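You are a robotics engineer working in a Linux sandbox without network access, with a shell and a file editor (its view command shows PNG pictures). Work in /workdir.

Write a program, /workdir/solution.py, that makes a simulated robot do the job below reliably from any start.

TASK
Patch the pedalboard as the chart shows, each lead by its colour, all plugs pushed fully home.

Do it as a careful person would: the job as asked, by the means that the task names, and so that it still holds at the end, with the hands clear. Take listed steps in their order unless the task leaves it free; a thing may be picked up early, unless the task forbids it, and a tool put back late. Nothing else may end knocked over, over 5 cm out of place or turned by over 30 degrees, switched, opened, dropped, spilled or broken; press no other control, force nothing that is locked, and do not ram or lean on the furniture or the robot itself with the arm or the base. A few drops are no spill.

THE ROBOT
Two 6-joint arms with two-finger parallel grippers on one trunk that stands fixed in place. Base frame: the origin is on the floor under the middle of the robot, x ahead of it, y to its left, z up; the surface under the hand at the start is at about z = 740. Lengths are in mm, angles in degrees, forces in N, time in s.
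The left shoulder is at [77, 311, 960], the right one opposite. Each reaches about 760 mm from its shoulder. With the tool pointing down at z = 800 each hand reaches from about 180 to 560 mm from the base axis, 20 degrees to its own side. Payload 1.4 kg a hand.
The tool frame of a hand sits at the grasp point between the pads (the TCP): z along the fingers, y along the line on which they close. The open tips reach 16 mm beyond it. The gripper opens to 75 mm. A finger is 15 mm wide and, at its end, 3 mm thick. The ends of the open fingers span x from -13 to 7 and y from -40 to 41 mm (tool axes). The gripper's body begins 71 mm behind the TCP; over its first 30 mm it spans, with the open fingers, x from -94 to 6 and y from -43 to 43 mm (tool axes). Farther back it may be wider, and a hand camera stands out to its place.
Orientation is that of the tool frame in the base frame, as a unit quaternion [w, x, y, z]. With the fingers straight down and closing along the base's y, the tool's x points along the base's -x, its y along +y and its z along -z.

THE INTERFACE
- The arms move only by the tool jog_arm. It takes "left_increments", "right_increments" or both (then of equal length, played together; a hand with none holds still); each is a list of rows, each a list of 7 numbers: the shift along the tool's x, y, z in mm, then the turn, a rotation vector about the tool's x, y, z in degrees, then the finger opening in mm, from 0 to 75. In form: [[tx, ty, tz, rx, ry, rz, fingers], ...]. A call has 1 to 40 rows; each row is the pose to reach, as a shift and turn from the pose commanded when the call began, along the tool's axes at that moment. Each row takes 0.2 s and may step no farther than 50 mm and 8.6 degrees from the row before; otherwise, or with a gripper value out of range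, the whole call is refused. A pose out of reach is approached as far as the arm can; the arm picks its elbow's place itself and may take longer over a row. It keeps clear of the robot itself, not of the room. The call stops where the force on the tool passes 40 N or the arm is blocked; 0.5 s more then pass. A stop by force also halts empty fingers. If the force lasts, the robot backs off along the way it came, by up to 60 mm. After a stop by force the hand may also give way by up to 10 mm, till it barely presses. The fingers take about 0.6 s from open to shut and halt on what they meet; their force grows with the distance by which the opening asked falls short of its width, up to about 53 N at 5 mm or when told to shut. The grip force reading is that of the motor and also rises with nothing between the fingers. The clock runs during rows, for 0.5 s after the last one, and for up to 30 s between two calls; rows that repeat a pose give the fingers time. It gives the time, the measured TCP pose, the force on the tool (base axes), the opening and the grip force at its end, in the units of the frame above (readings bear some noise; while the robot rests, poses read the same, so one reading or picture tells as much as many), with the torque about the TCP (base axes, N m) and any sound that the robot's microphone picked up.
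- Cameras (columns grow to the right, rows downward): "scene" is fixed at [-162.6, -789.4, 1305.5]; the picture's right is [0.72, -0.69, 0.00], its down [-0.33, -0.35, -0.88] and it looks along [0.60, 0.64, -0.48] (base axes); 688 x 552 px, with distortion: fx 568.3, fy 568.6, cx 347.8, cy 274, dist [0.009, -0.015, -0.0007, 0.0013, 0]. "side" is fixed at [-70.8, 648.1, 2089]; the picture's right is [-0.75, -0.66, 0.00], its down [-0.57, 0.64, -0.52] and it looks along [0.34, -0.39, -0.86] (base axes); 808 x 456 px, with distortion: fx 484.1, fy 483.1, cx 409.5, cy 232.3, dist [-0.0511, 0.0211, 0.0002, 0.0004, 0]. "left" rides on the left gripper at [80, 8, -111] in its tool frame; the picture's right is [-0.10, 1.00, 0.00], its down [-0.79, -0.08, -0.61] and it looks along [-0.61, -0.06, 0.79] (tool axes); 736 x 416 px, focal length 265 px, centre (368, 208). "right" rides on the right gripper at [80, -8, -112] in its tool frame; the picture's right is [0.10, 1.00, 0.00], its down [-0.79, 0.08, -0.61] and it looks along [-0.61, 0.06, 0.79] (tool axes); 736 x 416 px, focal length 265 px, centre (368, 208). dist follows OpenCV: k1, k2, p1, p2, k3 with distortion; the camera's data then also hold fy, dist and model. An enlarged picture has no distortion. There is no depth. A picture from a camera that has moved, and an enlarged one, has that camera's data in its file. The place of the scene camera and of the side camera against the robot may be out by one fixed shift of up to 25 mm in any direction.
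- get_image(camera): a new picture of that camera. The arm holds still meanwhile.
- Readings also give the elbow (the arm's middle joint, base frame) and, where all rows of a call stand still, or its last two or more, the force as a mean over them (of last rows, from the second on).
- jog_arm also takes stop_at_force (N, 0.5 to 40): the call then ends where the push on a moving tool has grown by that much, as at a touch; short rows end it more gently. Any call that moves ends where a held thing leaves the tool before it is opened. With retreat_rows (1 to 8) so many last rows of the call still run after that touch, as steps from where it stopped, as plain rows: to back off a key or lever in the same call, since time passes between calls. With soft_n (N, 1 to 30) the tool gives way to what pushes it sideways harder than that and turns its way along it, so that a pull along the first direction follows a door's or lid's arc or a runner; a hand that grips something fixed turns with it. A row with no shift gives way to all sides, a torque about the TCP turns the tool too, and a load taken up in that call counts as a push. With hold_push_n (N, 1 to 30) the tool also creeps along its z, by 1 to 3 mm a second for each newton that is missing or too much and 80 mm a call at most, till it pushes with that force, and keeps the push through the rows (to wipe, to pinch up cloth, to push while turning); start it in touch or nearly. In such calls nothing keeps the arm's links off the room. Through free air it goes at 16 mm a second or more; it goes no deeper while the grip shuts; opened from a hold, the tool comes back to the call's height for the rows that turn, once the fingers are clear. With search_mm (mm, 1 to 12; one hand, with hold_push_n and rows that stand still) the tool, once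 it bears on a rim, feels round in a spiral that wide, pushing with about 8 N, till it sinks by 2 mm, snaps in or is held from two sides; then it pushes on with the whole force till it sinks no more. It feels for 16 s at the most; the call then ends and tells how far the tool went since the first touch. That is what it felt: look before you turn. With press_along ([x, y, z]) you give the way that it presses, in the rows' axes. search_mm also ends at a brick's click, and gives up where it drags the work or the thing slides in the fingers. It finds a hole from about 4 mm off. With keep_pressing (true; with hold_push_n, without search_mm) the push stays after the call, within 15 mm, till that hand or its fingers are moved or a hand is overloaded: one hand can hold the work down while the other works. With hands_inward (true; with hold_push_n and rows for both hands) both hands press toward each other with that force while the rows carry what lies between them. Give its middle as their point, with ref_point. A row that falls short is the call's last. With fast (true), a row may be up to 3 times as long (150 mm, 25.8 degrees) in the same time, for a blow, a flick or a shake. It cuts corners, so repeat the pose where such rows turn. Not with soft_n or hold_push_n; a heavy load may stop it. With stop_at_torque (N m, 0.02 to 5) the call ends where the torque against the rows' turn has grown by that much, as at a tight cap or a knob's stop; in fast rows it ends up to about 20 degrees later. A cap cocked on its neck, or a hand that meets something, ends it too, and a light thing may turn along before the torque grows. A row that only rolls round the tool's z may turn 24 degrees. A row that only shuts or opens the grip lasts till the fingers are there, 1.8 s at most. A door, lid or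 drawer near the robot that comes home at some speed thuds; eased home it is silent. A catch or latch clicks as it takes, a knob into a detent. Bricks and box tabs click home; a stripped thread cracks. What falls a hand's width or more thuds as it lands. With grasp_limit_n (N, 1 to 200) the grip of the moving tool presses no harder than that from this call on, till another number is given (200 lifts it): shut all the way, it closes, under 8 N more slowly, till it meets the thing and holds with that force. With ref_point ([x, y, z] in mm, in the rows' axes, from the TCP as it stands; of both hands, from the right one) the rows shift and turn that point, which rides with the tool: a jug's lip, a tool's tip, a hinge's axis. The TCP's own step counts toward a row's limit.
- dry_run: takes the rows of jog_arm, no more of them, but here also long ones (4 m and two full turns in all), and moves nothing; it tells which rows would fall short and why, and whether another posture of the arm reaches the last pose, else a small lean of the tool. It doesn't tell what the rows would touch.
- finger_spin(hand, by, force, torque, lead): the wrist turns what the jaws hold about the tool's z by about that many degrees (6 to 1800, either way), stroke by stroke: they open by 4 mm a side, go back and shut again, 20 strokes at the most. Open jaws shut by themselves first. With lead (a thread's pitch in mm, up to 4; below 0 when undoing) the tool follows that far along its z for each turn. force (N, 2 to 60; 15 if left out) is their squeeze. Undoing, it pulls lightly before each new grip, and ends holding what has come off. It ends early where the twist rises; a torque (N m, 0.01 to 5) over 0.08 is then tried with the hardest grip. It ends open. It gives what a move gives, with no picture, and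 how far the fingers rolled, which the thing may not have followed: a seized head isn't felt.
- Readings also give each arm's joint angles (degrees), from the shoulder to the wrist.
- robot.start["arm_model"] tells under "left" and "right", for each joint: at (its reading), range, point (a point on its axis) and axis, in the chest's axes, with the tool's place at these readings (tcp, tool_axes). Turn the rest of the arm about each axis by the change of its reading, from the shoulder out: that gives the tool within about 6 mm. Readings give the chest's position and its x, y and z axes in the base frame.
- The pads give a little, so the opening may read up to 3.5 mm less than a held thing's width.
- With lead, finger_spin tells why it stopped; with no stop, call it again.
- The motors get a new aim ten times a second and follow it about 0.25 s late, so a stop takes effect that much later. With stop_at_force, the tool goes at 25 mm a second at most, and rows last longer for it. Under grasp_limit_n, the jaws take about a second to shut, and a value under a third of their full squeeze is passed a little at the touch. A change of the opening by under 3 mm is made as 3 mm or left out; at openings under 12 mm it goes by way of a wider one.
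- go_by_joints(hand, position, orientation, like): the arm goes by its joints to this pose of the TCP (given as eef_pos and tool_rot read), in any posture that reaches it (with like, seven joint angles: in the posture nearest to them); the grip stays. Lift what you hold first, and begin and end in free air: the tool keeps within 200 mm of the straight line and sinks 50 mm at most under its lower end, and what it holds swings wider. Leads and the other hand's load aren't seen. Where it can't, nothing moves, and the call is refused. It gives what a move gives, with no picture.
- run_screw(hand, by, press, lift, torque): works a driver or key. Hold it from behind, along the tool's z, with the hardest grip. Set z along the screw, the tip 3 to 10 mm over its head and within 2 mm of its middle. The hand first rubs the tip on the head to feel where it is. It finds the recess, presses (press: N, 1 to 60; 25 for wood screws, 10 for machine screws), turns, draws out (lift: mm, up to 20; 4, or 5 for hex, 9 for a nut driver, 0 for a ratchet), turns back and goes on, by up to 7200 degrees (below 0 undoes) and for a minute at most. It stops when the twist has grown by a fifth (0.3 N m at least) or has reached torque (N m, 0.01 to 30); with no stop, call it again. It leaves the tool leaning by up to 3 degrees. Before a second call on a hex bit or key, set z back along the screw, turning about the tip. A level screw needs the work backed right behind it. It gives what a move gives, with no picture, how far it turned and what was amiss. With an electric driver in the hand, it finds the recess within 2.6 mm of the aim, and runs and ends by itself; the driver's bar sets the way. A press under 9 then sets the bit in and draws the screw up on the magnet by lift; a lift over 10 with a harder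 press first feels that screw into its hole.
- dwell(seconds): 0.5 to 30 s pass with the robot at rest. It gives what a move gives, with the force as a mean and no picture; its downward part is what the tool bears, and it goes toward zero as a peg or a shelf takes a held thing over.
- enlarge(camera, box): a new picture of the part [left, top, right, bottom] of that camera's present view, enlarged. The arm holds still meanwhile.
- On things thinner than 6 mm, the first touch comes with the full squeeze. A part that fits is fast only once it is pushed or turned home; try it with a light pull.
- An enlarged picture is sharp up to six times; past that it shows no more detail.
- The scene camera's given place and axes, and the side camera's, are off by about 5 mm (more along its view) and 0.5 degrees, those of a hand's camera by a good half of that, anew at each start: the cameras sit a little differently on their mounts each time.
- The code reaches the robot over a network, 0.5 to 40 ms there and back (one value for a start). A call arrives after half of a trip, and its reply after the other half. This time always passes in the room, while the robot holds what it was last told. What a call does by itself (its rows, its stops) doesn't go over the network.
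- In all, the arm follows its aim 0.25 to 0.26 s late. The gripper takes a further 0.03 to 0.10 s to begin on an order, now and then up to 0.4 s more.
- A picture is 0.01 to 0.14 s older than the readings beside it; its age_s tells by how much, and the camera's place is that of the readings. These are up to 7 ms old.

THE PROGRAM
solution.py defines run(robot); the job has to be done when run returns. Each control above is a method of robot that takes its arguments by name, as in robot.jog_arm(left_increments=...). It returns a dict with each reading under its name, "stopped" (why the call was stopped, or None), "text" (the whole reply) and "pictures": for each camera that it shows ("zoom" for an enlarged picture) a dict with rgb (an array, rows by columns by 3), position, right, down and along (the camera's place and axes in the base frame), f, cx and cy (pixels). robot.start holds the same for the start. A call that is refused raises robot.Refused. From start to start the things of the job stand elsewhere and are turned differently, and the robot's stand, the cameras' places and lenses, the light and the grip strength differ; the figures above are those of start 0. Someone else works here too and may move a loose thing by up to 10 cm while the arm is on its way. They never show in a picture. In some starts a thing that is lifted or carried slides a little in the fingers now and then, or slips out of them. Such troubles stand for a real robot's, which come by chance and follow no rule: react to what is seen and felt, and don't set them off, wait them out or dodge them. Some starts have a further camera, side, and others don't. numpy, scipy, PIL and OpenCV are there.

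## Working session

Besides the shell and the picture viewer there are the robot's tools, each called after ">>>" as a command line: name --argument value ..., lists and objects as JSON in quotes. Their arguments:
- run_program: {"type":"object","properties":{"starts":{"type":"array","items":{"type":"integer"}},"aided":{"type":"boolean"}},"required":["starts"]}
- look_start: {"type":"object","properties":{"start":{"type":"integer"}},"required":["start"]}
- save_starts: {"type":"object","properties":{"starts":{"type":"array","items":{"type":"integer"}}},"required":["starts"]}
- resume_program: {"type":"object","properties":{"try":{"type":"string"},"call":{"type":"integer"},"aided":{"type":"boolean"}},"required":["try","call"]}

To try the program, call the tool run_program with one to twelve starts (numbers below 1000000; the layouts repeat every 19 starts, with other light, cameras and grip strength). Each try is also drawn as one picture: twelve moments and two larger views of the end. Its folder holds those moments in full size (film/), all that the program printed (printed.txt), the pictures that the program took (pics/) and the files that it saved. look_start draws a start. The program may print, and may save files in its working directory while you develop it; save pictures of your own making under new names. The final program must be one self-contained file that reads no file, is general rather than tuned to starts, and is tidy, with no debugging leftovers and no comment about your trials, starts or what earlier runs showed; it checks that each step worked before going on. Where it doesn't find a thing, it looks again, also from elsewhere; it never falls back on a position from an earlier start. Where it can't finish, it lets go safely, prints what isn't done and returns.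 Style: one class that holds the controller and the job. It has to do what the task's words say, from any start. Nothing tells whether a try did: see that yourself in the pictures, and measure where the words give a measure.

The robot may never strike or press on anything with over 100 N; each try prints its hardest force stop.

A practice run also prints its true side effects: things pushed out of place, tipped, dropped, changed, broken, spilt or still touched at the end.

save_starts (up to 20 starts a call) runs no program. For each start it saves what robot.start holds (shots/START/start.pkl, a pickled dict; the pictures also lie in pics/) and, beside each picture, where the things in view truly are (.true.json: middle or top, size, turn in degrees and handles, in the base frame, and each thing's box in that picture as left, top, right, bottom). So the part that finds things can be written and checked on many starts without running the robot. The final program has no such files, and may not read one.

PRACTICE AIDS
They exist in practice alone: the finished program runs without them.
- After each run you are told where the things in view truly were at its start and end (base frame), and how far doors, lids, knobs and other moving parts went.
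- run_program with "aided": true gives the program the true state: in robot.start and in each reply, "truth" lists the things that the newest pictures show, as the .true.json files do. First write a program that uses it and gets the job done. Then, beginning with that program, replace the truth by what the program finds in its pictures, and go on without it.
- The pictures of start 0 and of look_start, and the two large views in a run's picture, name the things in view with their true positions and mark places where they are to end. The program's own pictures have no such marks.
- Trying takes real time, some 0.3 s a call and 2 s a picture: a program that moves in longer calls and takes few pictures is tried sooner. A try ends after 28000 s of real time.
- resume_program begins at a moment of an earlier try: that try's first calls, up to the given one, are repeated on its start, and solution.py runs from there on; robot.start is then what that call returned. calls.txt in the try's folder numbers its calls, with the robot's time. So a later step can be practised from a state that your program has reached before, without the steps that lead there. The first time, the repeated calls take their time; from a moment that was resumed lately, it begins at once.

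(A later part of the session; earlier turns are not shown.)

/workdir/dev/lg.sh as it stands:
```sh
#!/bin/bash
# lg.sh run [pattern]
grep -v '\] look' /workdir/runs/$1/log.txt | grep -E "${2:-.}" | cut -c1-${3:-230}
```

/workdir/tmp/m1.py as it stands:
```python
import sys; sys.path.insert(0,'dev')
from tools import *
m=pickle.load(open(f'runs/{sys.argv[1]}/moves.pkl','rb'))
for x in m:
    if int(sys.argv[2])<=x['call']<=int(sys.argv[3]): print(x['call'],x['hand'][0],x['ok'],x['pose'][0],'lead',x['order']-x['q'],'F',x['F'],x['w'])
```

```bash
cd /workdir; for s in 15 7 16; do echo == $s; dev/lg.sh 029_start$s 'centre|located|plan |lay |stage|shove|holding|inspect|TRUE.*-[ 0-9][0-9]\.|SNAP push_home|NOTE|stop|refused|no way|held back|tug' 150 | grep -v 'TRUE.*\[-[34]' | sed 's/array//g; s/colour=//; s/ place=.*//; s/  */ /g' | head -42; done
```

```text
== 15
[5] centre shift=[ 0.43 0.75 -1.35] share=0.77
[15] centre shift=[-3.59 1.61 4.77] share=0.73
[27] located blue plugs=[(([399., 372., 748.]), 152), (([380., 335., 748.]), 151)] over=set()
[39] lay touch=[390. 212.83 747.07] way=-105.0 cost=0.37
[48] located blue plugs=[(([346., 14., 752.]), 105), (([ 298., -109., 753.]), -150)] over=set()
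[48] plan hand=right blue lean=24 jack=5
[88] stop text=None
[93] inspect jack=5 gap=12.87 share=0.64
[93] TRUE ([516.0, -152.0, 789.0], -87.0, [(([-16.4, 0.6, 0. ]), 91, 93.0)])
[93] SNAP push_home {'jack': 5}
[94] held back strain=[-0.87 0. 5.4 -4.65 -3.48 0. ]
[98] inspect jack=5 gap=13.67 share=0.7
[98] TRUE ([516.0, -152.0, 789.0], -87.0, [(([-16.4, 0.6, 0. ]), 91, 93.0)])
[106] stop text=None
[111] inspect jack=5 gap=13.87 share=0.71
[111] TRUE ([516.0, -152.0, 789.0], -87.0, [(([-16.4, 0.6, -1. ]), 91, 93.0)])
[111] SNAP push_home {'jack': 5}
[111] no way start=[ 294.66 504.31 1076.91] stop=[290. 490. 970.]
[114] inspect jack=5 gap=13.87 share=0.73
[114] TRUE ([516.0, -152.0, 789.0], -87.0, [(([-16.4, 0.6, -1. ]), 91, 93.0)])
[122] no way start=[ 295.08 504.2 1077.48] stop=[ 520.44 -111.9 874.37]
[126] inspect jack=5 gap=13.86 share=0.69
[126] TRUE ([516.0, -152.0, 789.0], -87.0, [(([-16.5, -0.4, -1. ]), 91, 93.0)])
[127] no way start=[ 295.37 504.06 1077.63] stop=[329.61 171.93 900. ]
[127] no way start=[ 295.37 504.06 1077.63] stop=[329.61 171.93 900. ]
[127] no way start=[ 295.37 504.06 1077.63] stop=[352.19 161.19 900. ]
[127] no way start=[ 295.37 504.06 1077.63] stop=[352.19 161.19 900. ]
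[127] no way start=[ 295.37 504.06 1077.63] stop=[358.29 158.3 900. ]
[127] no way start=[ 295.37 504.06 1077.63] stop=[358.29 158.3 900. ]
[127] no way start=[ 295.37 504.06 1077.63] stop=[358.29 158.3 900. ]
[127] no way start=[ 295.37 504.06 1077.63] stop=[358.29 158.3 900. ]
[127] no way start=[ 295.37 504.06 1077.63] stop=[358.29 158.3 900. ]
[127] no way start=[ 295.37 504.06 1077.63] stop=[358.29 158.3 900. ]
[127] no way start=[ 295.37 504.06 1077.63] stop=[358.29 158.3 900. ]
[127] no way start=[ 295.37 504.06 1077.63] stop=[358.29 158.3 900. ]
[127] no way start=[ 295.37 504.06 1077.63] stop=[358.29 158.3 900. ]
[127] no way start=[ 295.37 504.06 1077.63] stop=[358.29 158.3 900. ]
[128] no way start=[ 295.37 504.06 1077.63] stop=[347.27 12.98 900. ]
[128] no way start=[ 295.37 504.06 1077.63] stop=[347.27 12.98 900. ]
[128] no way start=[ 295.37 504.06 1077.63] stop=[329.59 30.66 900. ]
[128] no way start=[ 295.37 504.06 1077.63] stop=[329.59 30.66 900. ]
[128] no way start=[ 295.37 504.06 1077.63] stop=[311.92 48.34 900. ]
== 7
[5] centre shift=[ 6.08 -1.49 -2.2 ] share=0.78
[15] centre shift=[ 0.26 4.9 -1.64] share=0.8
[27] located blue plugs=[(([466., 589., 750.]), -171), (([472., 548., 750.]), -171)] over=set()
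[44] lay touch=[415. 515.47 747.07] way=-105.0 cost=0.27
[53] located blue plugs=[(([319., 248., 750.]), -145), (([425., 378., 747.]), 91)] over=set()
[53] plan hand=left blue lean=24 jack=5
[99] holding y=-170 lean=10 force=[ -9.38 2.03 -24. ]
[103] stop text=stopped in row 6 (left hand): the arm was blocked (arm near the other arm); the commanded pose is now the measured one
[105] shove n=20 heard= off=[18.61 1.04 1.24] jack=5 helper=[ 8.43 -168.24 91.07]
[112] inspect jack=5 gap=11.56 share=0.87
[112] TRUE ([514.0, 130.0, 789.0], -102.0, [(([-16.6, -0.3, 0. ]), 91, 78.0)])
[112] SNAP push_home {'jack': 5}
[117] inspect jack=5 gap=12.01 share=0.86
[117] TRUE ([514.0, 130.0, 789.0], -102.0, [(([-16.6, -0.3, 0. ]), 91, 78.0)])
[132] holding y=30 lean=10 force=[ -9.38 2.05 -24. ]
[136] stop text=stopped in row 10 (right hand): the arm was blocked; the commanded pose is now the measured one
[138] shove n=20 heard= off=[25.53 -0.98 -0.71] jack=5 helper=[ 7.92 31.81 92.11]
[145] inspect jack=5 gap=3.14 share=0.94
[145] SNAP push_home {'jack': 5}
[149] inspect jack=5 gap=3.33 share=0.94
[162] holding y=30 lean=10 force=[ -9.38 2.06 -24. ]
[166] stop text=None
[168] shove n=20 heard=heard: snap off=[32.45 -2.63 1.02] jack=5 helper=[ 2.61 28.32 88.02]
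[171] stop text=None
[174] stop text=None
[176] stop text=None
[178] stop text=None
[181] inspect jack=5 gap=0.0 share=0.0
[182] held back strain=[ 0. 0. -1.21 6.26 0. 0. ]
[185] held back strain=[ 0. 0. 0. -3.66 0. 0. ]
[187] held back strain=[ 0. 0. -0.73 4.89 1.07 0. ]
[189] held back strain=[ 0. 0. 0. -5.43 0. 0. ]
[191] held back strain=[ 0. 0. -0.72 4.33 1.15 0. ]
[193] held back strain=[ 0. 0. 0. -3.96 0. 0. ]
[195] held back strain=[ 0. 0. -1.09 4.41 1.12 0. ]
[197] held back strain=[ 0. 0. 0.79 -3.83 -0.36 0. ]
[199] stop text=None
[203] held back strain=[ 0. 0. -1.16 4.02 0.99 0. ]
[207] located blue plugs=[(([351., 192., 753.]), 96)] over=set()
[223] stage
[231] located blue plugs=[(([371., 201., 750.]), 71)] over=set()
[231] plan hand=left blue lean=24 jack=1
== 16
[5] centre shift=[-3.21 -3.4 -2.35] share=0.88
[15] centre shift=[ 0.44 -1.98 0.82] share=0.77
[27] located blue plugs=[(([429., 445., 752.]), -156), (([412., 483., 753.]), -156)] over=set()
[39] lay touch=[340. 522.91 747.07] way=-105.0 cost=4.47
[48] located blue plugs=[(([243., 208., 749.]), -80), (([339., 417., 753.]), 27)] over=set()
[48] plan hand=left blue lean=24 jack=5
[98] holding y=-170 lean=0 force=[ -9.51 -1.29 -24. ]
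[102] NOTE ['heard: snap']
[102] shove n=20 heard=heard: snap off=[33.52 2.68 2.47] jack=5 helper=[ 14.84 -166.81 90.99]
[109] inspect jack=5 gap=-0.4 share=0.73
[112] stop text=None
[114] stop text=None
[118] located blue plugs=[(([244., 42., 747.]), 70)] over=set()
[118] plan hand=right blue lean=18 jack=1
[163] inspect jack=1 gap=12.49 share=0.66
[163] TRUE ([423.0, -27.0, 789.0], -83.0, [(([-17.4, -0.3, 0. ]), 90, 98.0)])
[163] SNAP push_home {'jack': 1}
[169] inspect jack=1 gap=12.51 share=0.74
[169] TRUE ([423.0, -27.0, 789.0], -83.0, [(([-17.4, -0.3, 0. ]), 90, 98.0)])
[180] holding y=30 lean=10 force=[ -9.51 -1.28 -24. ]
[184] stop text=None
[186] shove n=20 heard= off=[19.2 1.28 0.71] jack=1 helper=[ 8.52 30.28 89.98]
[193] inspect jack=1 gap=11.93 share=0.43
[193] TRUE ([424.0, -27.0, 789.0], -83.0, [(([-16.4, -0.4, 0. ]), 91, 97.0)])
[193] SNAP push_home {'jack': 1}
[201] inspect jack=1 gap=11.93 share=0.61
[201] TRUE ([424.0, -27.0, 789.0], -83.0, [(([-16.4, -0.4, 0. ]), 91, 97.0)])
[210] holding y=30 lean=10 force=[ -9.51 -1.3 -24. ]
[214] stop text=None
[216] shove n=20 heard= off=[19.86 1.89 0.6 ] jack=1 helper=[11.69 30.02 89.12]
[219] held back strain=[ 0. 0. 0. -4.97 0. 0. ]
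[224] inspect jack=1 gap=11.69 share=0.56
[224] TRUE ([424.0, -27.0, 789.0], -83.0, [(([-15.4, -0.5, 0. ]), 90, 97.0)])
```

```bash
cd /workdir; ls runs/029_start15; sed -n 86,90p runs/029_start15/calls.txt | cut -c1-300; python3 tmp/m1.py 029_start15 84 112; python3 tmp/m1.py 029_start7 98 106;  python3 tmp/m1.py 029_start7 131 138; python3 tmp/m1.py 029_start7 162 182;  python3 tmp/m1.py 029_start16 108 116; python3 tmp/m1.py 029_start16 180 187
```

```text
calls.txt
film
film.png
log.txt
moves.pkl
pics
printed.txt
snap_111.pkl
snap_126.pkl
snap_152.pkl
snap_177.pkl
snap_179.pkl
snap_22.pkl
snap_43.pkl
snap_63.pkl
snap_93.pkl
solution.py
trace.pkl
86 159.7 s jog_arm
87 163.0 s jog_arm
88 168.4 s jog_arm
89 169.7 s dwell
90 171.0 s jog_arm
84 r True [ 425.41 -223.46  798.99] lead [-0.26 -0.72 -2.46 -8.36  1.08 -0.03] F [-3.2 -0.4 -2.7] 12.8
85 r True [ 426.49 -223.5   799.07] lead [ -0.31  -0.81  -2.64 -10.     1.18  -0.11] F [-10.6  -0.9  -2.2] 12.8
86 r True [ 431.86 -222.8   798.25] lead [-0.39 -1.27 -2.98 -9.89  1.14 -0.01] F [-8.5 -0.6 -4.4] 12.8
87 r True [ 430.53 -222.53  797.71] lead [-0.04  0.   -0.14 -0.33  0.12  0.1 ] F [-1.4 -0.4 -1.1] 12.8
89 l False [ 516.55 -109.21  881.5 ] lead [ 0.29  3.49 -2.57  0.31 -0.79 -0.7 ] F [-6.2  6.6 -0.7] 74.8
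90 r True [ 430.6  -222.07  797.79] lead [-0.11 -0.01 -0.09 -0.36  0.11  0.1 ] F [ 1.2  1.  -1.2] 26.6
91 r True [ 432.02 -221.27  849.76] lead [-0.02 -0.96 -0.98  0.85  0.1   0.03] F [-0.8 -0.9 -3.7] 26.6
94 l True [ 289.52  496.61 1011.88] lead [ -2.81  -1.59  11.11 -10.04  -7.51  -1.  ] F [-3.8 -3.9 -4.1] 74.8
95 l True [ 289.02  501.72 1037.02] lead [ -2.77  -2.74  12.57 -10.39  -6.6   -1.11] F [-4.4 -2.4 -3.4] 74.8
96 r True [ 430.01 -221.11  837.16] lead [ 0.32 -0.9   0.76 -0.74  0.72 -0.32] F [ 5.1 -0.1 -0.3] 26.6
99 r True [ 428.01 -223.3   806.66] lead [-0.31  1.01  0.82 -0.88  0.52 -0.29] F [0.2 0.7 3.5] 26.6
100 r True [ 430.42 -222.22  807.89] lead [-0.25  0.67  0.61 -1.   -0.48 -0.65] F [-0.7  0.3  2.3] 26.6
102 r True [ 429.24 -222.79  791.81] lead [-0.21  1.04  0.72 -0.69  0.49 -0.32] F [0.3 1.1 3.2] 26.6
103 r True [ 429.72 -222.55  792.13] lead [-0.19  0.74  0.54 -1.15  0.48 -0.32] F [-1.2  1.2  2.3] 26.6
104 r True [ 431.78 -222.75  793.39] lead [-0.09  0.54  0.34 -0.68  0.46 -0.17] F [-0.2  0.6  1.1] 26.6
105 r True [ 431.7  -222.58  793.37] lead [-0.11  0.55  0.34 -0.71  0.47 -0.17] F [-0.7  0.7  2. ] 12.8
107 l False [ 294.46  504.31 1076.78] lead [ 75.02  50.72 -27.13 -50.25 -11.69  17.14] F [-3.6 -2.6 -4.3] 74.8
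108 r True [ 431.77 -222.84  793.31] lead [-0.08  0.53  0.34 -0.71  0.46 -0.16] F [-0.6  0.9  1.1] 26.6
109 r True [ 431.87 -222.49  844.81] lead [-0.04 -0.64 -1.33  1.52  0.05 -0.  ] F [-1.5 -0.2 -3.6] 26.6
112 r True [ 431.   -222.92  840.02] lead [-0.26  1.01 -0.78  0.79 -0.5   0.39] F [-5.  -1.3  0.4] 26.6
98 r True [488.06 -40.5  880.53] lead [ 0.13  0.05  1.5  -0.59 -0.5  -0.38] F [-7.6 -4.1 -1. ] 0.0
100 r True [491.52 -41.4  831.49] lead [-0.11  0.71  1.44 -1.8  -0.16 -0.25] F [1.9 2.  3.6] 0.0
101 r True [490.84 -41.08 830.87] lead [-0.05  1.88  0.92 -0.24  0.18  0.2 ] F [-5.7 -3.7  3.2] 0.0
102 l True [416.01  77.59 799.24] lead [-0.77 -0.8  -2.28 -9.12  2.58 -0.08] F [-8.4  1.2 -0.9] 12.5
105 l False [414.94  77.63 798.35] lead [-0.9  -0.82 -2.48 -9.57  2.89  0.18] F [-1.6  0.2  0.4] 12.5
105 r False [491.09 -40.31 831.59] lead [-0.18  2.21  1.    0.06 -0.03  0.11] F [2.1 1.1 1.7] 0.0
106 l True [415.    77.72 798.54] lead [ 0.02  0.04 -0.02  0.   -0.01 -0.1 ] F [ 0.5 -1.4  1. ] 12.5
131 l True [537.71 153.73 886.25] lead [ 0.32  0.19  2.52 -1.03 -0.3  -0.88] F [-9.   2.5 -1.1] 0.0
133 l True [534.31 155.25 836.39] lead [ 0.31  1.15  1.52 -1.19  0.13 -0.47] F [1.8 0.2 2.9] 0.0
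134 l True [533.58 156.14 833.37] lead [ 0.14  1.27  1.13 -0.38  0.04 -0.11] F [ 7.9 -2.3  5.5] 0.0
135 r True [416.33  75.46 791.52] lead [-2.16 -0.46 -0.78 -3.71  6.05 -0.09] F [-10.8  -6.6   0.1] 12.8
138 r False [422.99  75.14 790.62] lead [-2.04 -0.62 -0.81 -2.57  6.3   0.19] F [-1.1 -0.1  0.4] 12.8
138 l False [533.32 155.67 832.65] lead [-0.05  1.66  1.85 -0.65  0.11  0.1 ] F [ 4.6 -0.6  2.3] 0.0
163 l True [533.79 152.89 834.62] lead [-0.06  1.72  0.23  0.    0.1   0.06] F [ 0.6 -0.4  3.1] 0.0
164 l True [532.96 152.67 832.94] lead [-0.06  1.77  0.85 -0.12 -0.01  0.  ] F [ 0.6 -0.7  4.7] 0.0
165 r True [423.27  74.17 793.88] lead [-2.24 -0.32 -0.82 -4.04  6.1  -0.29] F [-10.5  -2.6  -1.3] 12.8
168 r False [428.48  72.38 794.24] lead [-2.05 -0.41 -0.83 -3.56  6.25 -0.21] F [-14.7   2.4  -2.2] 12.8
168 l False [527.33 153.25 828.51] lead [-0.13  1.54  1.01 -1.12  0.02  0.1 ] F [ 1.1 -0.1 21.3] 0.0
169 r True [427.12  72.64 793.06] lead [-0.27 -0.6   1.2  -1.5   0.32 -0.2 ] F [-5.1  5.2  0.3] 12.8
170 l True [515.41 157.16 831.61] lead [ 0.   -3.7   7.58 -8.83 -0.1   0.  ] F [ 4.4 -1.3  9. ] 0.0
172 l False [479.36 168.82 834.  ] lead [ 0.04 -2.61 -5.64 -2.56 -0.02 -0.02] F [-8.6  3.1  0.5] 0.0
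173 r True [435.74  65.06 795.36] lead [ 0.72 -0.54  1.19 -1.2  -1.37 -0.3 ] F [-3.9  1.2  1.1] 26.7
175 r False [457.62  53.67 848.26] lead [ 1.48 -2.57 -0.14  1.75 -4.75 -0.92] F [-0.1 -0.3 -3.4] 26.7
177 r False [457.81  53.78 848.72] lead [ 0.42 -6.47 -3.68  8.16  0.03  0.22] F [ 0.2  1.1 -3. ] 26.7
179 r False [443.19  39.3  906.44] lead [ 0.61 -0.85  1.48  1.07 -0.13 -0.18] F [6.5 7.  0.5] 26.7
182 r True [ 291.07 -473.19  927.26] lead [  1.21   1.91 -11.97  10.5    6.64  -1.08] F [-3.6  4.3 -2.3] 26.7
110 r True [ 289.96 -490.42  968.41] lead [ 0.02 -0.61 -1.02  1.03 -0.43 -0.78] F [-0.3  1.3 -1.8] 0.0
111 l True [ 352.29 -102.52  848.47] lead [-0.09 -1.32 -0.46  0.59  0.03  0.13] F [ 2.3 -4.9 -1.9] 75.1
113 l False [217.43 272.07 901.36] lead [-3.97 -0.16  0.42  2.08 -0.01 -4.72] F [ 3.6 -2.5  1.4] 75.1
115 l False [217.26 272.14 901.27] lead [ -3.96 -11.45   6.84  -3.87   1.41  -4.57] F [ 4.  -1.7  0.2] 75.1
116 l True [227.2  286.63 895.61] lead [-0.41  0.42 -1.56 -0.02  0.55 -0.05] F [-4.5 -0.9 -2.9] 75.1
181 r True [426.77  10.39 832.99] lead [ 0.12  1.72  0.49 -0.2   0.44 -0.28] F [0.5 0.7 2.9] 0.0
182 r True [426.81  10.09 832.49] lead [ 0.08  1.75  1.06 -0.26  0.14 -0.11] F [0.7 0.2 5.3] 0.0
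183 l True [317.5   96.18 794.84] lead [-1.17 -0.65 -1.67 -6.56  5.34 -0.31] F [-4.6  0.1  0.3] 12.9
186 l False [317.98  96.49 794.61] lead [-1.43 -0.61 -1.72 -6.72  5.85 -0.12] F [-7.3  0.4  1.2] 12.9
186 r False [426.14   9.59 829.8 ] lead [0.   1.78 0.84 0.19 0.05 0.09] F [ 3.3  2.2 19.8] 0.0
187 l True [317.36  96.24 794.34] lead [-0.06 -0.05  0.03 -0.1   0.08 -0.1 ] F [-5.5  0.9  0.1] 12.9
```

```bash
cd /workdir && wc -l src/*.py && cat src/d_const.py && cat src/e_class.py
```

```text
  128 src/a_geom.py
  213 src/b_board.py
  150 src/c_plug.py
   36 src/c_read.py
   68 src/d_const.py
  337 src/e_class.py
  827 src/f_job.py
 1759 total


# ---------------------------------------------------------------- the robot and the room

DRIFT = 0.35  # degrees by which a joint's offset wanders with the posture
STIFFNESS = np.radians([80, 80, 80, 11, 10, 10])  # N m per degree
FLEX = 0.4  # mm per N by which the tool bends back unseen by the readings
SHAKE = np.array([[1, 1, -1, 1, 1, 1], [-1, 1, 1, -1, 1, -1], [-1, -1, 1, -1, -1, -1], [1, -1, -1, 1, -1, 1]])
FINGERTIPS = np.array([3.0, 0, 16])
FINGER = np.array([[7, 0, 16], [7, 3, 16], [-2, 0, 16], [-2, 3, 16], [7, 0, -60], [7, 22, -60], [7, 8, -12],
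                   [-74, 0, -60], [-74, 36, -60], [7, 25, -45.0]])
FINGER_EDGES = [((6.5, 14.06, -28), (6.5, 7.3, -12), 1, 6), ((6.5, 7.3, -12), (6.5, 2.5, 15), 1, 12),
                ((-28.36, 0, -14), (-5.8, 0, 16), -1, 12)]
PALM = np.array([[x, y, z] for x in (8, -94) for y in (-66, 66) for z in (-61, -110.0)])
# Points on one finger's surface, from the pad's plane outward.
FINGER_SKIN = np.array([(x, side * thick, z) for z, thick in ((16, 3), (10, 4), (2, 6), (-12, 8), (-28, 16), (-45, 25), (-60, 36))
                        for x in np.linspace(7, -2 - 0.95 * (16 - z), 7) for side in (0, 1)])
# What stands on and behind the board, in its frame: least x and y, greatest x and y, top.
BLOCKS = [(-54, -189, 54, 189, 75), (-44, -185, 45, 185, 92), (-56, -215, 56, 215, 29), (-100, -240, 70, 240, 9),
          (120, -320, 400, 320, 300)]
# The part of the table on which leads are mapped.
CELL, CORNER = 2.5, np.array([160.0, -760.0])
GROUND = np.stack(np.broadcast_arrays(*np.ix_(np.arange(160, 780, CELL), np.arange(-760, 760, CELL)), TABLE + 4), -1)


def rows_for(arm, orders):
    """Rows of one call that take the tool from the arm's present order through as many of these as they can."""
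    place, axes = forward(arm, arm.order)
    rows = []
    for order in orders:
        there, there_axes = forward(arm, order)
        spin = turn_of(axes.T @ there_axes)
        if np.linalg.norm(spin) > 120:
            break
        rows.append([float(v) for v in np.r_[(there - place) @ axes, spin, arm.opening]])
    return rows


def row_count(arm, start, stop, pace):
    (a, a_axes), (b, b_axes) = forward(arm, start), forward(arm, stop)
    return int(max(np.linalg.norm(b - a) / pace, np.linalg.norm(turn_of(a_axes.T @ b_axes)) / min(7.5, pace / 2))) + 1


def yield_of(arm, q, point, force):
    """The angles by which the joints give way when a point of the tool presses with a force."""
    _, axes, jac = forward(arm, q, True)
    return (np.degrees(jac[:3]).T @ force + jac[3:].T @ np.cross(axes @ point, force)) / 1000 / STIFFNESS


def off_stand(eye):
    """How far a hand's camera is outside the space that it must leave round the robot's stand."""
    return max(eye[0] - 191, eye[2] - 866, abs(eye[1]) - 478)


def finger_outline(opening):
    """Points on the fingers' edges as the hand's camera sees them: place, tangent and outward direction."""
    rows = []
    for side, (start, stop, outward, count) in product((-1, 1), FINGER_EDGES):
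        start, stop = (np.array([start, stop]) + [0, opening / 2, 0]) * [1, side, 1]
        rows += [np.r_[start + s * (stop - start), unit(stop - start), 0, side * outward, 0] for s in np.linspace(0.12, 0.88, count)]
    return np.hsplit(np.array(rows), 3)


def view_of(picture):
    axes = Rotation.from_matrix(np.array([picture[name] for name in ("right", "down", "along")]).T).as_matrix()
    return Record(rgb=picture["rgb"].astype(np.float32), place=np.array(picture["position"], float), axes=axes,
                  f=picture["f"], centre=np.array([picture["cx"], picture["cy"]]) - 0.5)


class Patcher:
    """The controller of both arms, and the job."""

    def __init__(self, robot):
        self.robot = robot
        self.reading = dict(robot.start)
        self.arms = {hand: self.describe_arm(hand, 18 * n) for n, hand in enumerate(HANDS)}
        # One filter holds, for each arm, the joints' offsets, their drift with posture and their play,
        # and then the board's x, y, z and yaw.
        self.state = np.r_[np.tile(np.r_[np.zeros(12), np.full(6, 0.13)], 2), 0, 0, TABLE, 0]
        spread = np.r_[1.2, 1.5, 1.5, 3, 2.5, 3, np.full(6, DRIFT), np.full(6, 0.08)]
        self.covariance = np.diag(np.r_[spread, spread, 25, 25, 1, 5] ** 2)
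        # The two jacks of each colour, and for each jack that has its plug how far that stands out.
        self.chart, self.plugged = {}, {}
        self.lying = {colour: np.zeros(GROUND.shape[:2], np.float32) for colour in TINTS}
        self.last_seen, self.reached_for = {}, {colour: [] for colour in TINTS}
        self.setbacks, self.heard = Counter(), ""

    # ------------------------------------------------------------ readings and the true pose

    def describe_arm(self, hand, slot):
        start = self.robot.start
        model, frame = start["arm_model"][hand], np.array(start["chest axes"]).T
        chest = start[hand + "_eef_pos"] - frame @ model["tcp"]
        arm = Record(hand=hand, slot=slot, zero=np.array(model["at"])[JOINTS], limits=np.array(model["range"])[JOINTS],
                     points=np.array(model["point"])[JOINTS] @ frame.T + chest,
                     axes=unit(np.array(model["axis"])[JOINTS] @ frame.T), tcp=frame @ model["tcp"] + chest,
                     tool=Rotation.from_matrix(frame @ np.array(model["tool_axes"]).T).as_matrix())
        crossing = arm.points[5] + arm.axes[5] * (arm.axes[5] @ (arm.points[4] - arm.points[5]))
        arm.wrist = arm.tool.T @ (arm.tcp - crossing)
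        arm.q, arm.order, arm.play = arm.zero.copy(), arm.zero.copy(), np.zeros(6)
        arm.opening = float(np.clip(start[hand + "_gripper_width"], 0, 75))
        arm.friction = np.array([0.4, 1.1, 1.0, 1.8, 1.4, 1.4])
        arm.doubt = np.array([np.diag([0.3 * f, 0.4 * f]) ** 2 for f in arm.friction])
        picture = start["pictures"].get(hand) or self.robot.get_image(camera=hand)["pictures"][hand]
        view = view_of(picture)
        arm.eye, arm.gaze = arm.tool.T @ (view.place - arm.tcp), arm.tool.T @ view.axes
        arm.held, arm.parked = None, False
        arm.lens = Record(f=view.f, centre=view.centre, size=np.array(view.rgb.shape[1::-1]))
        return arm

    def note(self, reply):
        """Takes in the readings of a reply."""
        self.reading.update(reply)
        for hand, arm in self.arms.items():
            q = np.array(self.reading[hand + "_joint angles"])[JOINTS]
            place, _, jac = forward(arm, q, True)
            miss = self.reading[hand + "_eef_pos"] - place
            q = q + np.linalg.solve(jac[:3].T @ jac[:3] + 9 * np.eye(6), jac[:3].T @ miss)
            travel = np.where(np.abs(q - arm.q) > 0.12, q - arm.q, 0)
            arm.play = np.clip(arm.play + travel / 0.25, -1, 1)
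            keep = np.exp(-np.abs(travel) / 60 - np.abs(travel).sum() / 400)
            drift = np.arange(6, 12) + arm.slot
            self.state[drift] *= keep
            self.covariance[drift] *= keep[:, None]
            self.covariance[:, drift] *= keep
            self.covariance[drift, drift] += (1 - keep ** 2) * DRIFT ** 2
            arm.q = q
        return reply

    def joint_error(self, arm, state=None, play=None):
        offset, drift, slack = (self.state if state is None else state)[arm.slot:arm.slot + 18].reshape(3, 6)
        return offset + drift - slack * (arm.play if play is None else play)

    def pose(self, arm, state=None):
        """The best estimate of where the tool truly is."""
        return forward(arm, arm.q + self.joint_error(arm, state))

    def board_frame(self, state=None):
        x, y, z, yaw = (self.state if state is None else state)[-4:]
        return np.array([x, y, z]), turn([0, 0, yaw])

    def colour_for(self, jack):
        return next(colour for colour, jacks in self.chart.items() if jack in jacks)

    def width(self, arm):
        return self.reading[arm.hand + "_gripper_width"]

    def force(self, arm):
        return np.array(self.reading[arm.hand + "_contact_force"])

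    # ------------------------------------------------------------ looking

    def in_tool(self, arm, view=None):
        """A view of this hand's camera, in the tool's frame."""
        return placed(view or arm.lens, arm.eye, arm.gaze)

    def in_world(self, arm, view=None, state=None):
        place, axes = self.pose(arm, state)
        return placed(view or arm.lens, place + axes @ arm.eye, axes @ arm.gaze)

    def in_board(self, arm, view=None, state=None):
        origin, axes = self.board_frame(state)
        view = self.in_world(arm, view, state)
        return placed(view, (view.place - origin) @ axes, axes.T @ view.axes)

    def look(self, arm, middle=None, zoom=1.0):
        """A new picture of the hand's camera, whole or enlarged about a pixel."""
        if middle is None:
            picture = self.robot.get_image(camera=arm.hand)["pictures"][arm.hand]
        else:
            half = arm.lens.size / zoom / 2
            middle = np.clip(middle, half, arm.lens.size - half)
            box = [int(round(edge)) for edge in np.r_[middle - half, middle + half]]
            picture = self.robot.enlarge(camera=arm.hand, box=box)["pictures"]["zoom"]
        return self.in_world(arm, view_of(picture))

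    def look_at(self, arm, place, span):
        """An enlarged picture that shows about span mm from top to bottom round a place."""
        camera = self.in_world(arm)
        zoom = arm.lens.size[1] * ((place - camera.place) @ camera.axes[:, 2]) / camera.f / span
        return self.look(arm, project(camera, place), np.clip(zoom, 1.2, 6))

    def own_fingers(self, arm, view, margin=2.5):
        """Mask of what the gripper hides in a view of its camera."""
        view, half = self.in_tool(arm, view), self.width(arm) / 2
        mask = np.zeros(view.rgb.shape[:2], np.uint8)
        for solid in [(FINGER + [0, half, 0]) * [1, side, 1] for side in (-1, 1)] + [PALM]:
            cv2.fillConvexPoly(mask, cv2.convexHull(np.round(project(view, solid)).astype(np.int32)), 1)
        size = 2 * int(margin * view.f / 140) + 1
        return cv2.dilate(mask, np.ones((size, size), np.uint8))

    def centre_camera(self, arm):
        """Finds the camera's true place on its mount from the outline of the open fingers; tells whether it did."""
        points, tangents, outward = finger_outline(self.width(arm))
        view = self.in_tool(arm, self.look(arm, project(self.in_tool(arm), points).mean(0), 2.8))
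        shift, share = max((fit_outline(view, lambda x: (points - x, tangents, outward), (-0.75, -0.55, -0.35), [4, 4, 4],
                                        view.axes @ [right, down, 0]) for right, down in product((-4, 0, 4), repeat=2)),
                           key=lambda fit: fit[1])
        self.trace("centre", shift=shift, share=share)
        if share > 0.6:
            arm.eye = arm.eye + shift
        return share > 0.6

    def hidden_board(self, arm, view):
        """Mask of what the gripper, the plugs and the cables hide of the board."""
        mask, maps = self.own_fingers(arm, view), colour_maps(view)
        if arm.held:
            cover_plug(mask, self.in_tool(arm, view), arm.held)
        for jack, gap in self.plugged.items():
            cover_plug(mask, self.in_board(arm, view), plug_in_jack(jack, self.colour_for(jack), gap), COLLAR + gap)
        leads = (sum(maps[colour] for colour in TINTS) > 0.5).astype(np.uint8)
        return mask | cv2.dilate(cv2.erode(leads, np.ones((3, 3), np.uint8)), np.ones((9, 9), np.uint8))

    def sight_board(self, arm, view, loaded=False):
        """Fits the board in a view and improves the filter with it, unless the arm is bent by a load.

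        Returns the view in the board's frame, or None where the board was not recognised.
        """
        seen = self.in_board(arm, view)
        pivot = np.array([-40, np.clip(seen.place[1], -150, 150), 45])
        change = np.zeros((6, len(self.state)))
        for n in np.r_[arm.slot:arm.slot + 18, -4:0]:
            other = self.in_board(arm, view, self.state + 0.01 * np.eye(len(self.state))[n])
            spin = other.axes @ seen.axes.T
            change[:, n] = np.r_[turn_of(spin), other.place - pivot - spin @ (seen.place - pivot)] / 0.01
        before = change @ self.covariance @ change.T + np.diag(np.repeat([1.0, 3.0] if loaded else [0.08, 0.2], 3) ** 2)
        step, after, agree, sought = fit_board(seen, pivot, before, self.hidden_board(arm, view))
        self.trace("board", view=nudged(seen, step, pivot), step=step, agree=agree, sought=sought, sd=np.sqrt(np.diag(after)))
        if agree < max(25, 0.33 * sought):
            return None
        if not loaded:
            gain = self.covariance @ change.T @ np.linalg.inv(before)
            self.state = self.state + gain @ step
            self.covariance = self.covariance - gain @ (before - after) @ gain.T
        return nudged(seen, step, pivot)

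    def spot_board(self, arm, view):
        """Finds the board in a view as if it had never been seen; tells whether it did."""
        guess, score = guess_board(view, self.own_fingers(arm, view))
        self.trace("guess", guess=guess, score=score)
        before = self.state.copy()
        self.state[[-4, -3, -1]] = guess
        self.doubt_board(20)
        if score > 0.3 and self.sight_board(arm, view):
            return True
        self.state = before
        return False

    def resight_board(self, arm):
        """Finds the board in a new picture, even if it has slid; tells whether it did."""
        view = self.look(arm)
        for shift in (0.5, 5, 15):
            self.doubt_board(shift)
            if self.sight_board(arm, view):
                return True
        return self.spot_board(arm, view)

    def doubt_board(self, shift):
        """Allows for the board having slid by about that many mm."""
        self.covariance[-4:, -4:] += np.diag([shift, shift, 0, shift / 4]) ** 2

    # ------------------------------------------------------------ moving

    def send(self, *tracks):
        """Plays, for each arm, a list of joint orders as rows; tells whether they all ran."""
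        done, self.heard = 0, ""
        while done < len(tracks[0][1]):
            calls = [rows_for(arm, orders[done:done + 40]) for arm, orders in tracks]
            count = min(len(rows) for rows in calls)
            try:
                reply = self.robot.jog_arm(**{arm.hand + "_increments": rows[:count] for (arm, _), rows in zip(tracks, calls)})
            except self.robot.Refused as refusal:
                self.trace("refused", text=str(refusal))
                return False
            self.note(reply)
            self.heard += "".join(line for line in reply["text"].splitlines() if line.startswith("heard"))
            done += count
            for arm, orders in tracks:
                arm.parked, arm.order = False, np.array(orders[done - 1])
            if reply["stopped"] or "out of reach" in reply["text"]:
                self.trace("stop", text=reply["stopped"])
                for arm, _ in tracks:
                    self.recover_order(arm)
                return False
        return True

    def recover_order(self, arm):
        """Works out from the tool's load where the order stands after a call that was cut short."""
        self.note(self.robot.dwell(seconds=0.8))
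        load = self.force(arm) * max(0, 1 - 5 / (np.linalg.norm(self.force(arm)) + 0.1))
        arm.order = arm.q - yield_of(arm, arm.q, np.zeros(3), load)
        arm.doubt[:, 0, 0] += (2 * arm.friction) ** 2

    def sweep(self, *tracks, pace=45.0):
        """Like send, with as many rows between the orders as the pace needs, and time to come to rest."""
        keys = [[arm.order] + list(orders) + [orders[-1]] * 3 for arm, orders in tracks]
        counts = np.max([[row_count(arm, a, b, pace) for a, b in zip(orders, orders[1:])]
                         for (arm, _), orders in zip(tracks, keys)], 0)
        return self.send(*((arm, np.vstack([np.linspace(a, b, count + 1)[1:] for a, b, count in zip(orders, orders[1:], counts)]))
                           for (arm, _), orders in zip(tracks, keys)))

    def follow(self, arm, path, pace=25.0, learn=True):
        """Moves through joint readings, and eases off if something holds the arm back; tells whether it got there.

        Each order leads by the joint's friction, which is learnt on the way.
        """
        start, orders = arm.q.copy(), []
        lead, last = np.clip((arm.order - arm.q) / arm.friction, -1, 1), arm.q
        for q in path:
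            lead = np.where(np.abs(q - last) > 0.06, np.sign(q - last), 0.7 * lead)
            orders.append(q + lead * arm.friction)
            before, last = last, q
        if not self.sweep((arm, orders), pace=pace):
            return False
        band = arm.friction + 2 * np.sqrt(arm.doubt[:, 0, 0])
        strain = arm.order - arm.q - np.clip(arm.order - arm.q, -band, band)
        if np.linalg.norm(forward(arm, arm.q, True)[2][:3] @ strain) > 12:
            self.trace("held back", strain=strain, place=self.pose(arm)[0])
            arm.doubt[:, 0, 0] += (0.25 * strain) ** 2
            self.sweep((arm, [arm.order - strain]))
            return False
        if learn:
            self.learn_friction(arm, np.where(np.abs(last - before) > 0.06, lead, 0), arm.q - start, last - arm.q)
        return True

    @staticmethod
    def learn_friction(arm, lead, moved, short):
        """A small filter for each joint: how far the order is out of step, and how wide the friction band is."""
        for n in np.flatnonzero(lead):
            if abs(moved[n]) < 0.08 and short[n] * lead[n] < 0:
                continue
            row = np.array([1, lead[n]])
            doubt = arm.doubt[n] + np.diag([0.03, 0.07]) ** 2 * arm.friction[n] ** 2
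            noise = arm.friction[n] * (0.25 if abs(moved[n]) > 4 else 0.1)
            gain = doubt @ row / (row @ doubt @ row + noise ** 2)
            step = gain * np.clip(arm.order[n] - arm.q[n] - lead[n] * arm.friction[n], -4, 4)
            arm.order[n] -= step[0]
            arm.friction[n] = np.clip(arm.friction[n] + step[1], 0.1, 6)
            arm.doubt[n] = doubt - np.outer(gain, row @ doubt)

    def joints_for(self, arm, place, axes, margin=1.0):
        """The joint readings at which the tool truly has that pose, or None."""
        q = inverse(arm, place, axes)
        if q is None:
            return None
        q = q - self.joint_error(arm, play=0)
        q = q - self.joint_error(arm, play=np.clip(arm.play + (q - arm.q) / 0.4, -1, 1)) + self.joint_error(arm, play=0)
        room = np.minimum(q - arm.limits[:, 0], arm.limits[:, 1] - q) - arm.friction
        read, read_axes = forward(arm, q)
        stand = min(off_stand(place + axes @ arm.eye) + 8, off_stand(read + read_axes @ arm.eye))
        return q if min(room.min(), stand / 2) >= margin else None

    @staticmethod
    def bearing(arm, place):
        return heading(place - arm.points[0])

    def line(self, arm, place, axes, spacing=20.0, start=None):
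        """Joint readings along a straight move of the tool that turns the way the wrist allows, or None."""
        here, here_axes = start or self.pose(arm)
        first, last = self.bearing(arm, here), self.bearing(arm, place)
        swing = wrap(yaw_of(axes) - last) - wrap(yaw_of(here_axes) - first) + wrap(last - first)
        rest = turn_of(turn(-swing * UP) @ axes @ here_axes.T)
        count = int(max(np.linalg.norm(place - here) / spacing, (abs(swing) + np.linalg.norm(rest)) / 6)) + 1
        path = [self.joints_for(arm, here + (place - here) * s, turn(swing * s * UP) @ turn(rest * s) @ here_axes, -1.0)
                for s in np.linspace(0, 1, count + 1)[1:]]
        return None if any(q is None for q in path) else path

    def move(self, arm, place, axes=None, pace=20.0):
        path = self.line(arm, np.asarray(place, float), self.pose(arm)[1] if axes is None else axes, pace * 0.9)
        return path is not None and self.follow(arm, path, pace)

    def settle(self, arm, place, axes, tolerance, loose, point=np.zeros(3), tries=4, learn=True):
        """Corrects the pose until a point of the tool is within tolerance of its goal, or three times that along loose.

        The last small steps are left to the wrist, whose joints stick less than the arm's.
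        """
        goal, weight = place + axes @ point, np.diag([1, 1, 1, 0.4, 0.4, 0.4])
        weight[:3, :3] -= 0.67 * np.outer(loose, loose)
        for attempt in range(tries + 1):
            here, here_axes, jac = forward(arm, arm.q + self.joint_error(arm), True)
            miss = weight @ np.r_[goal - here - here_axes @ point, turn_of(axes @ here_axes.T)]
            if attempt == tries or (np.linalg.norm(miss[:3]) < tolerance and np.linalg.norm(miss[3:]) < 0.7):
                break
            jac[:3] += np.radians(np.cross(jac[3:].T, here_axes @ point)).T
            jac, cost = weight @ jac, np.array([1, 3, 3, 0.1, 0.1, 0.1])
            step = np.linalg.solve(jac.T @ jac + np.diag(cost), jac.T @ miss)
            cost[:3] += 1e4 * (np.abs(step[:3]) < 0.17)
            if not self.follow(arm, [arm.q + np.linalg.solve(jac.T @ jac + np.diag(cost), jac.T @ miss)], 12, learn):
                break
        self.trace("settle", tries=attempt, miss=miss)

    def pressing(self, arm, point, force, advance=np.zeros(3)):
        """The order under which a point of the tool, moved on by advance, presses with a force against the joints' yield."""
        q = arm.q + self.joint_error(arm)
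        return arm.q + np.linalg.solve(forward(arm, q, True)[2], np.r_[advance, 0, 0, 0]) + yield_of(arm, q, point, force)

    @staticmethod
    def shaken(arm, order, *sizes):
        """Orders that circle round one order, so that the joints' friction leaves no side load."""
        return [order] + [order + size * arm.friction * signs for size in sizes for signs in SHAKE] + [order]

    def grip(self, arm, opening):
        if opening != arm.opening:
            arm.opening = float(opening)
            self.send((arm, [arm.order] * 3))
```

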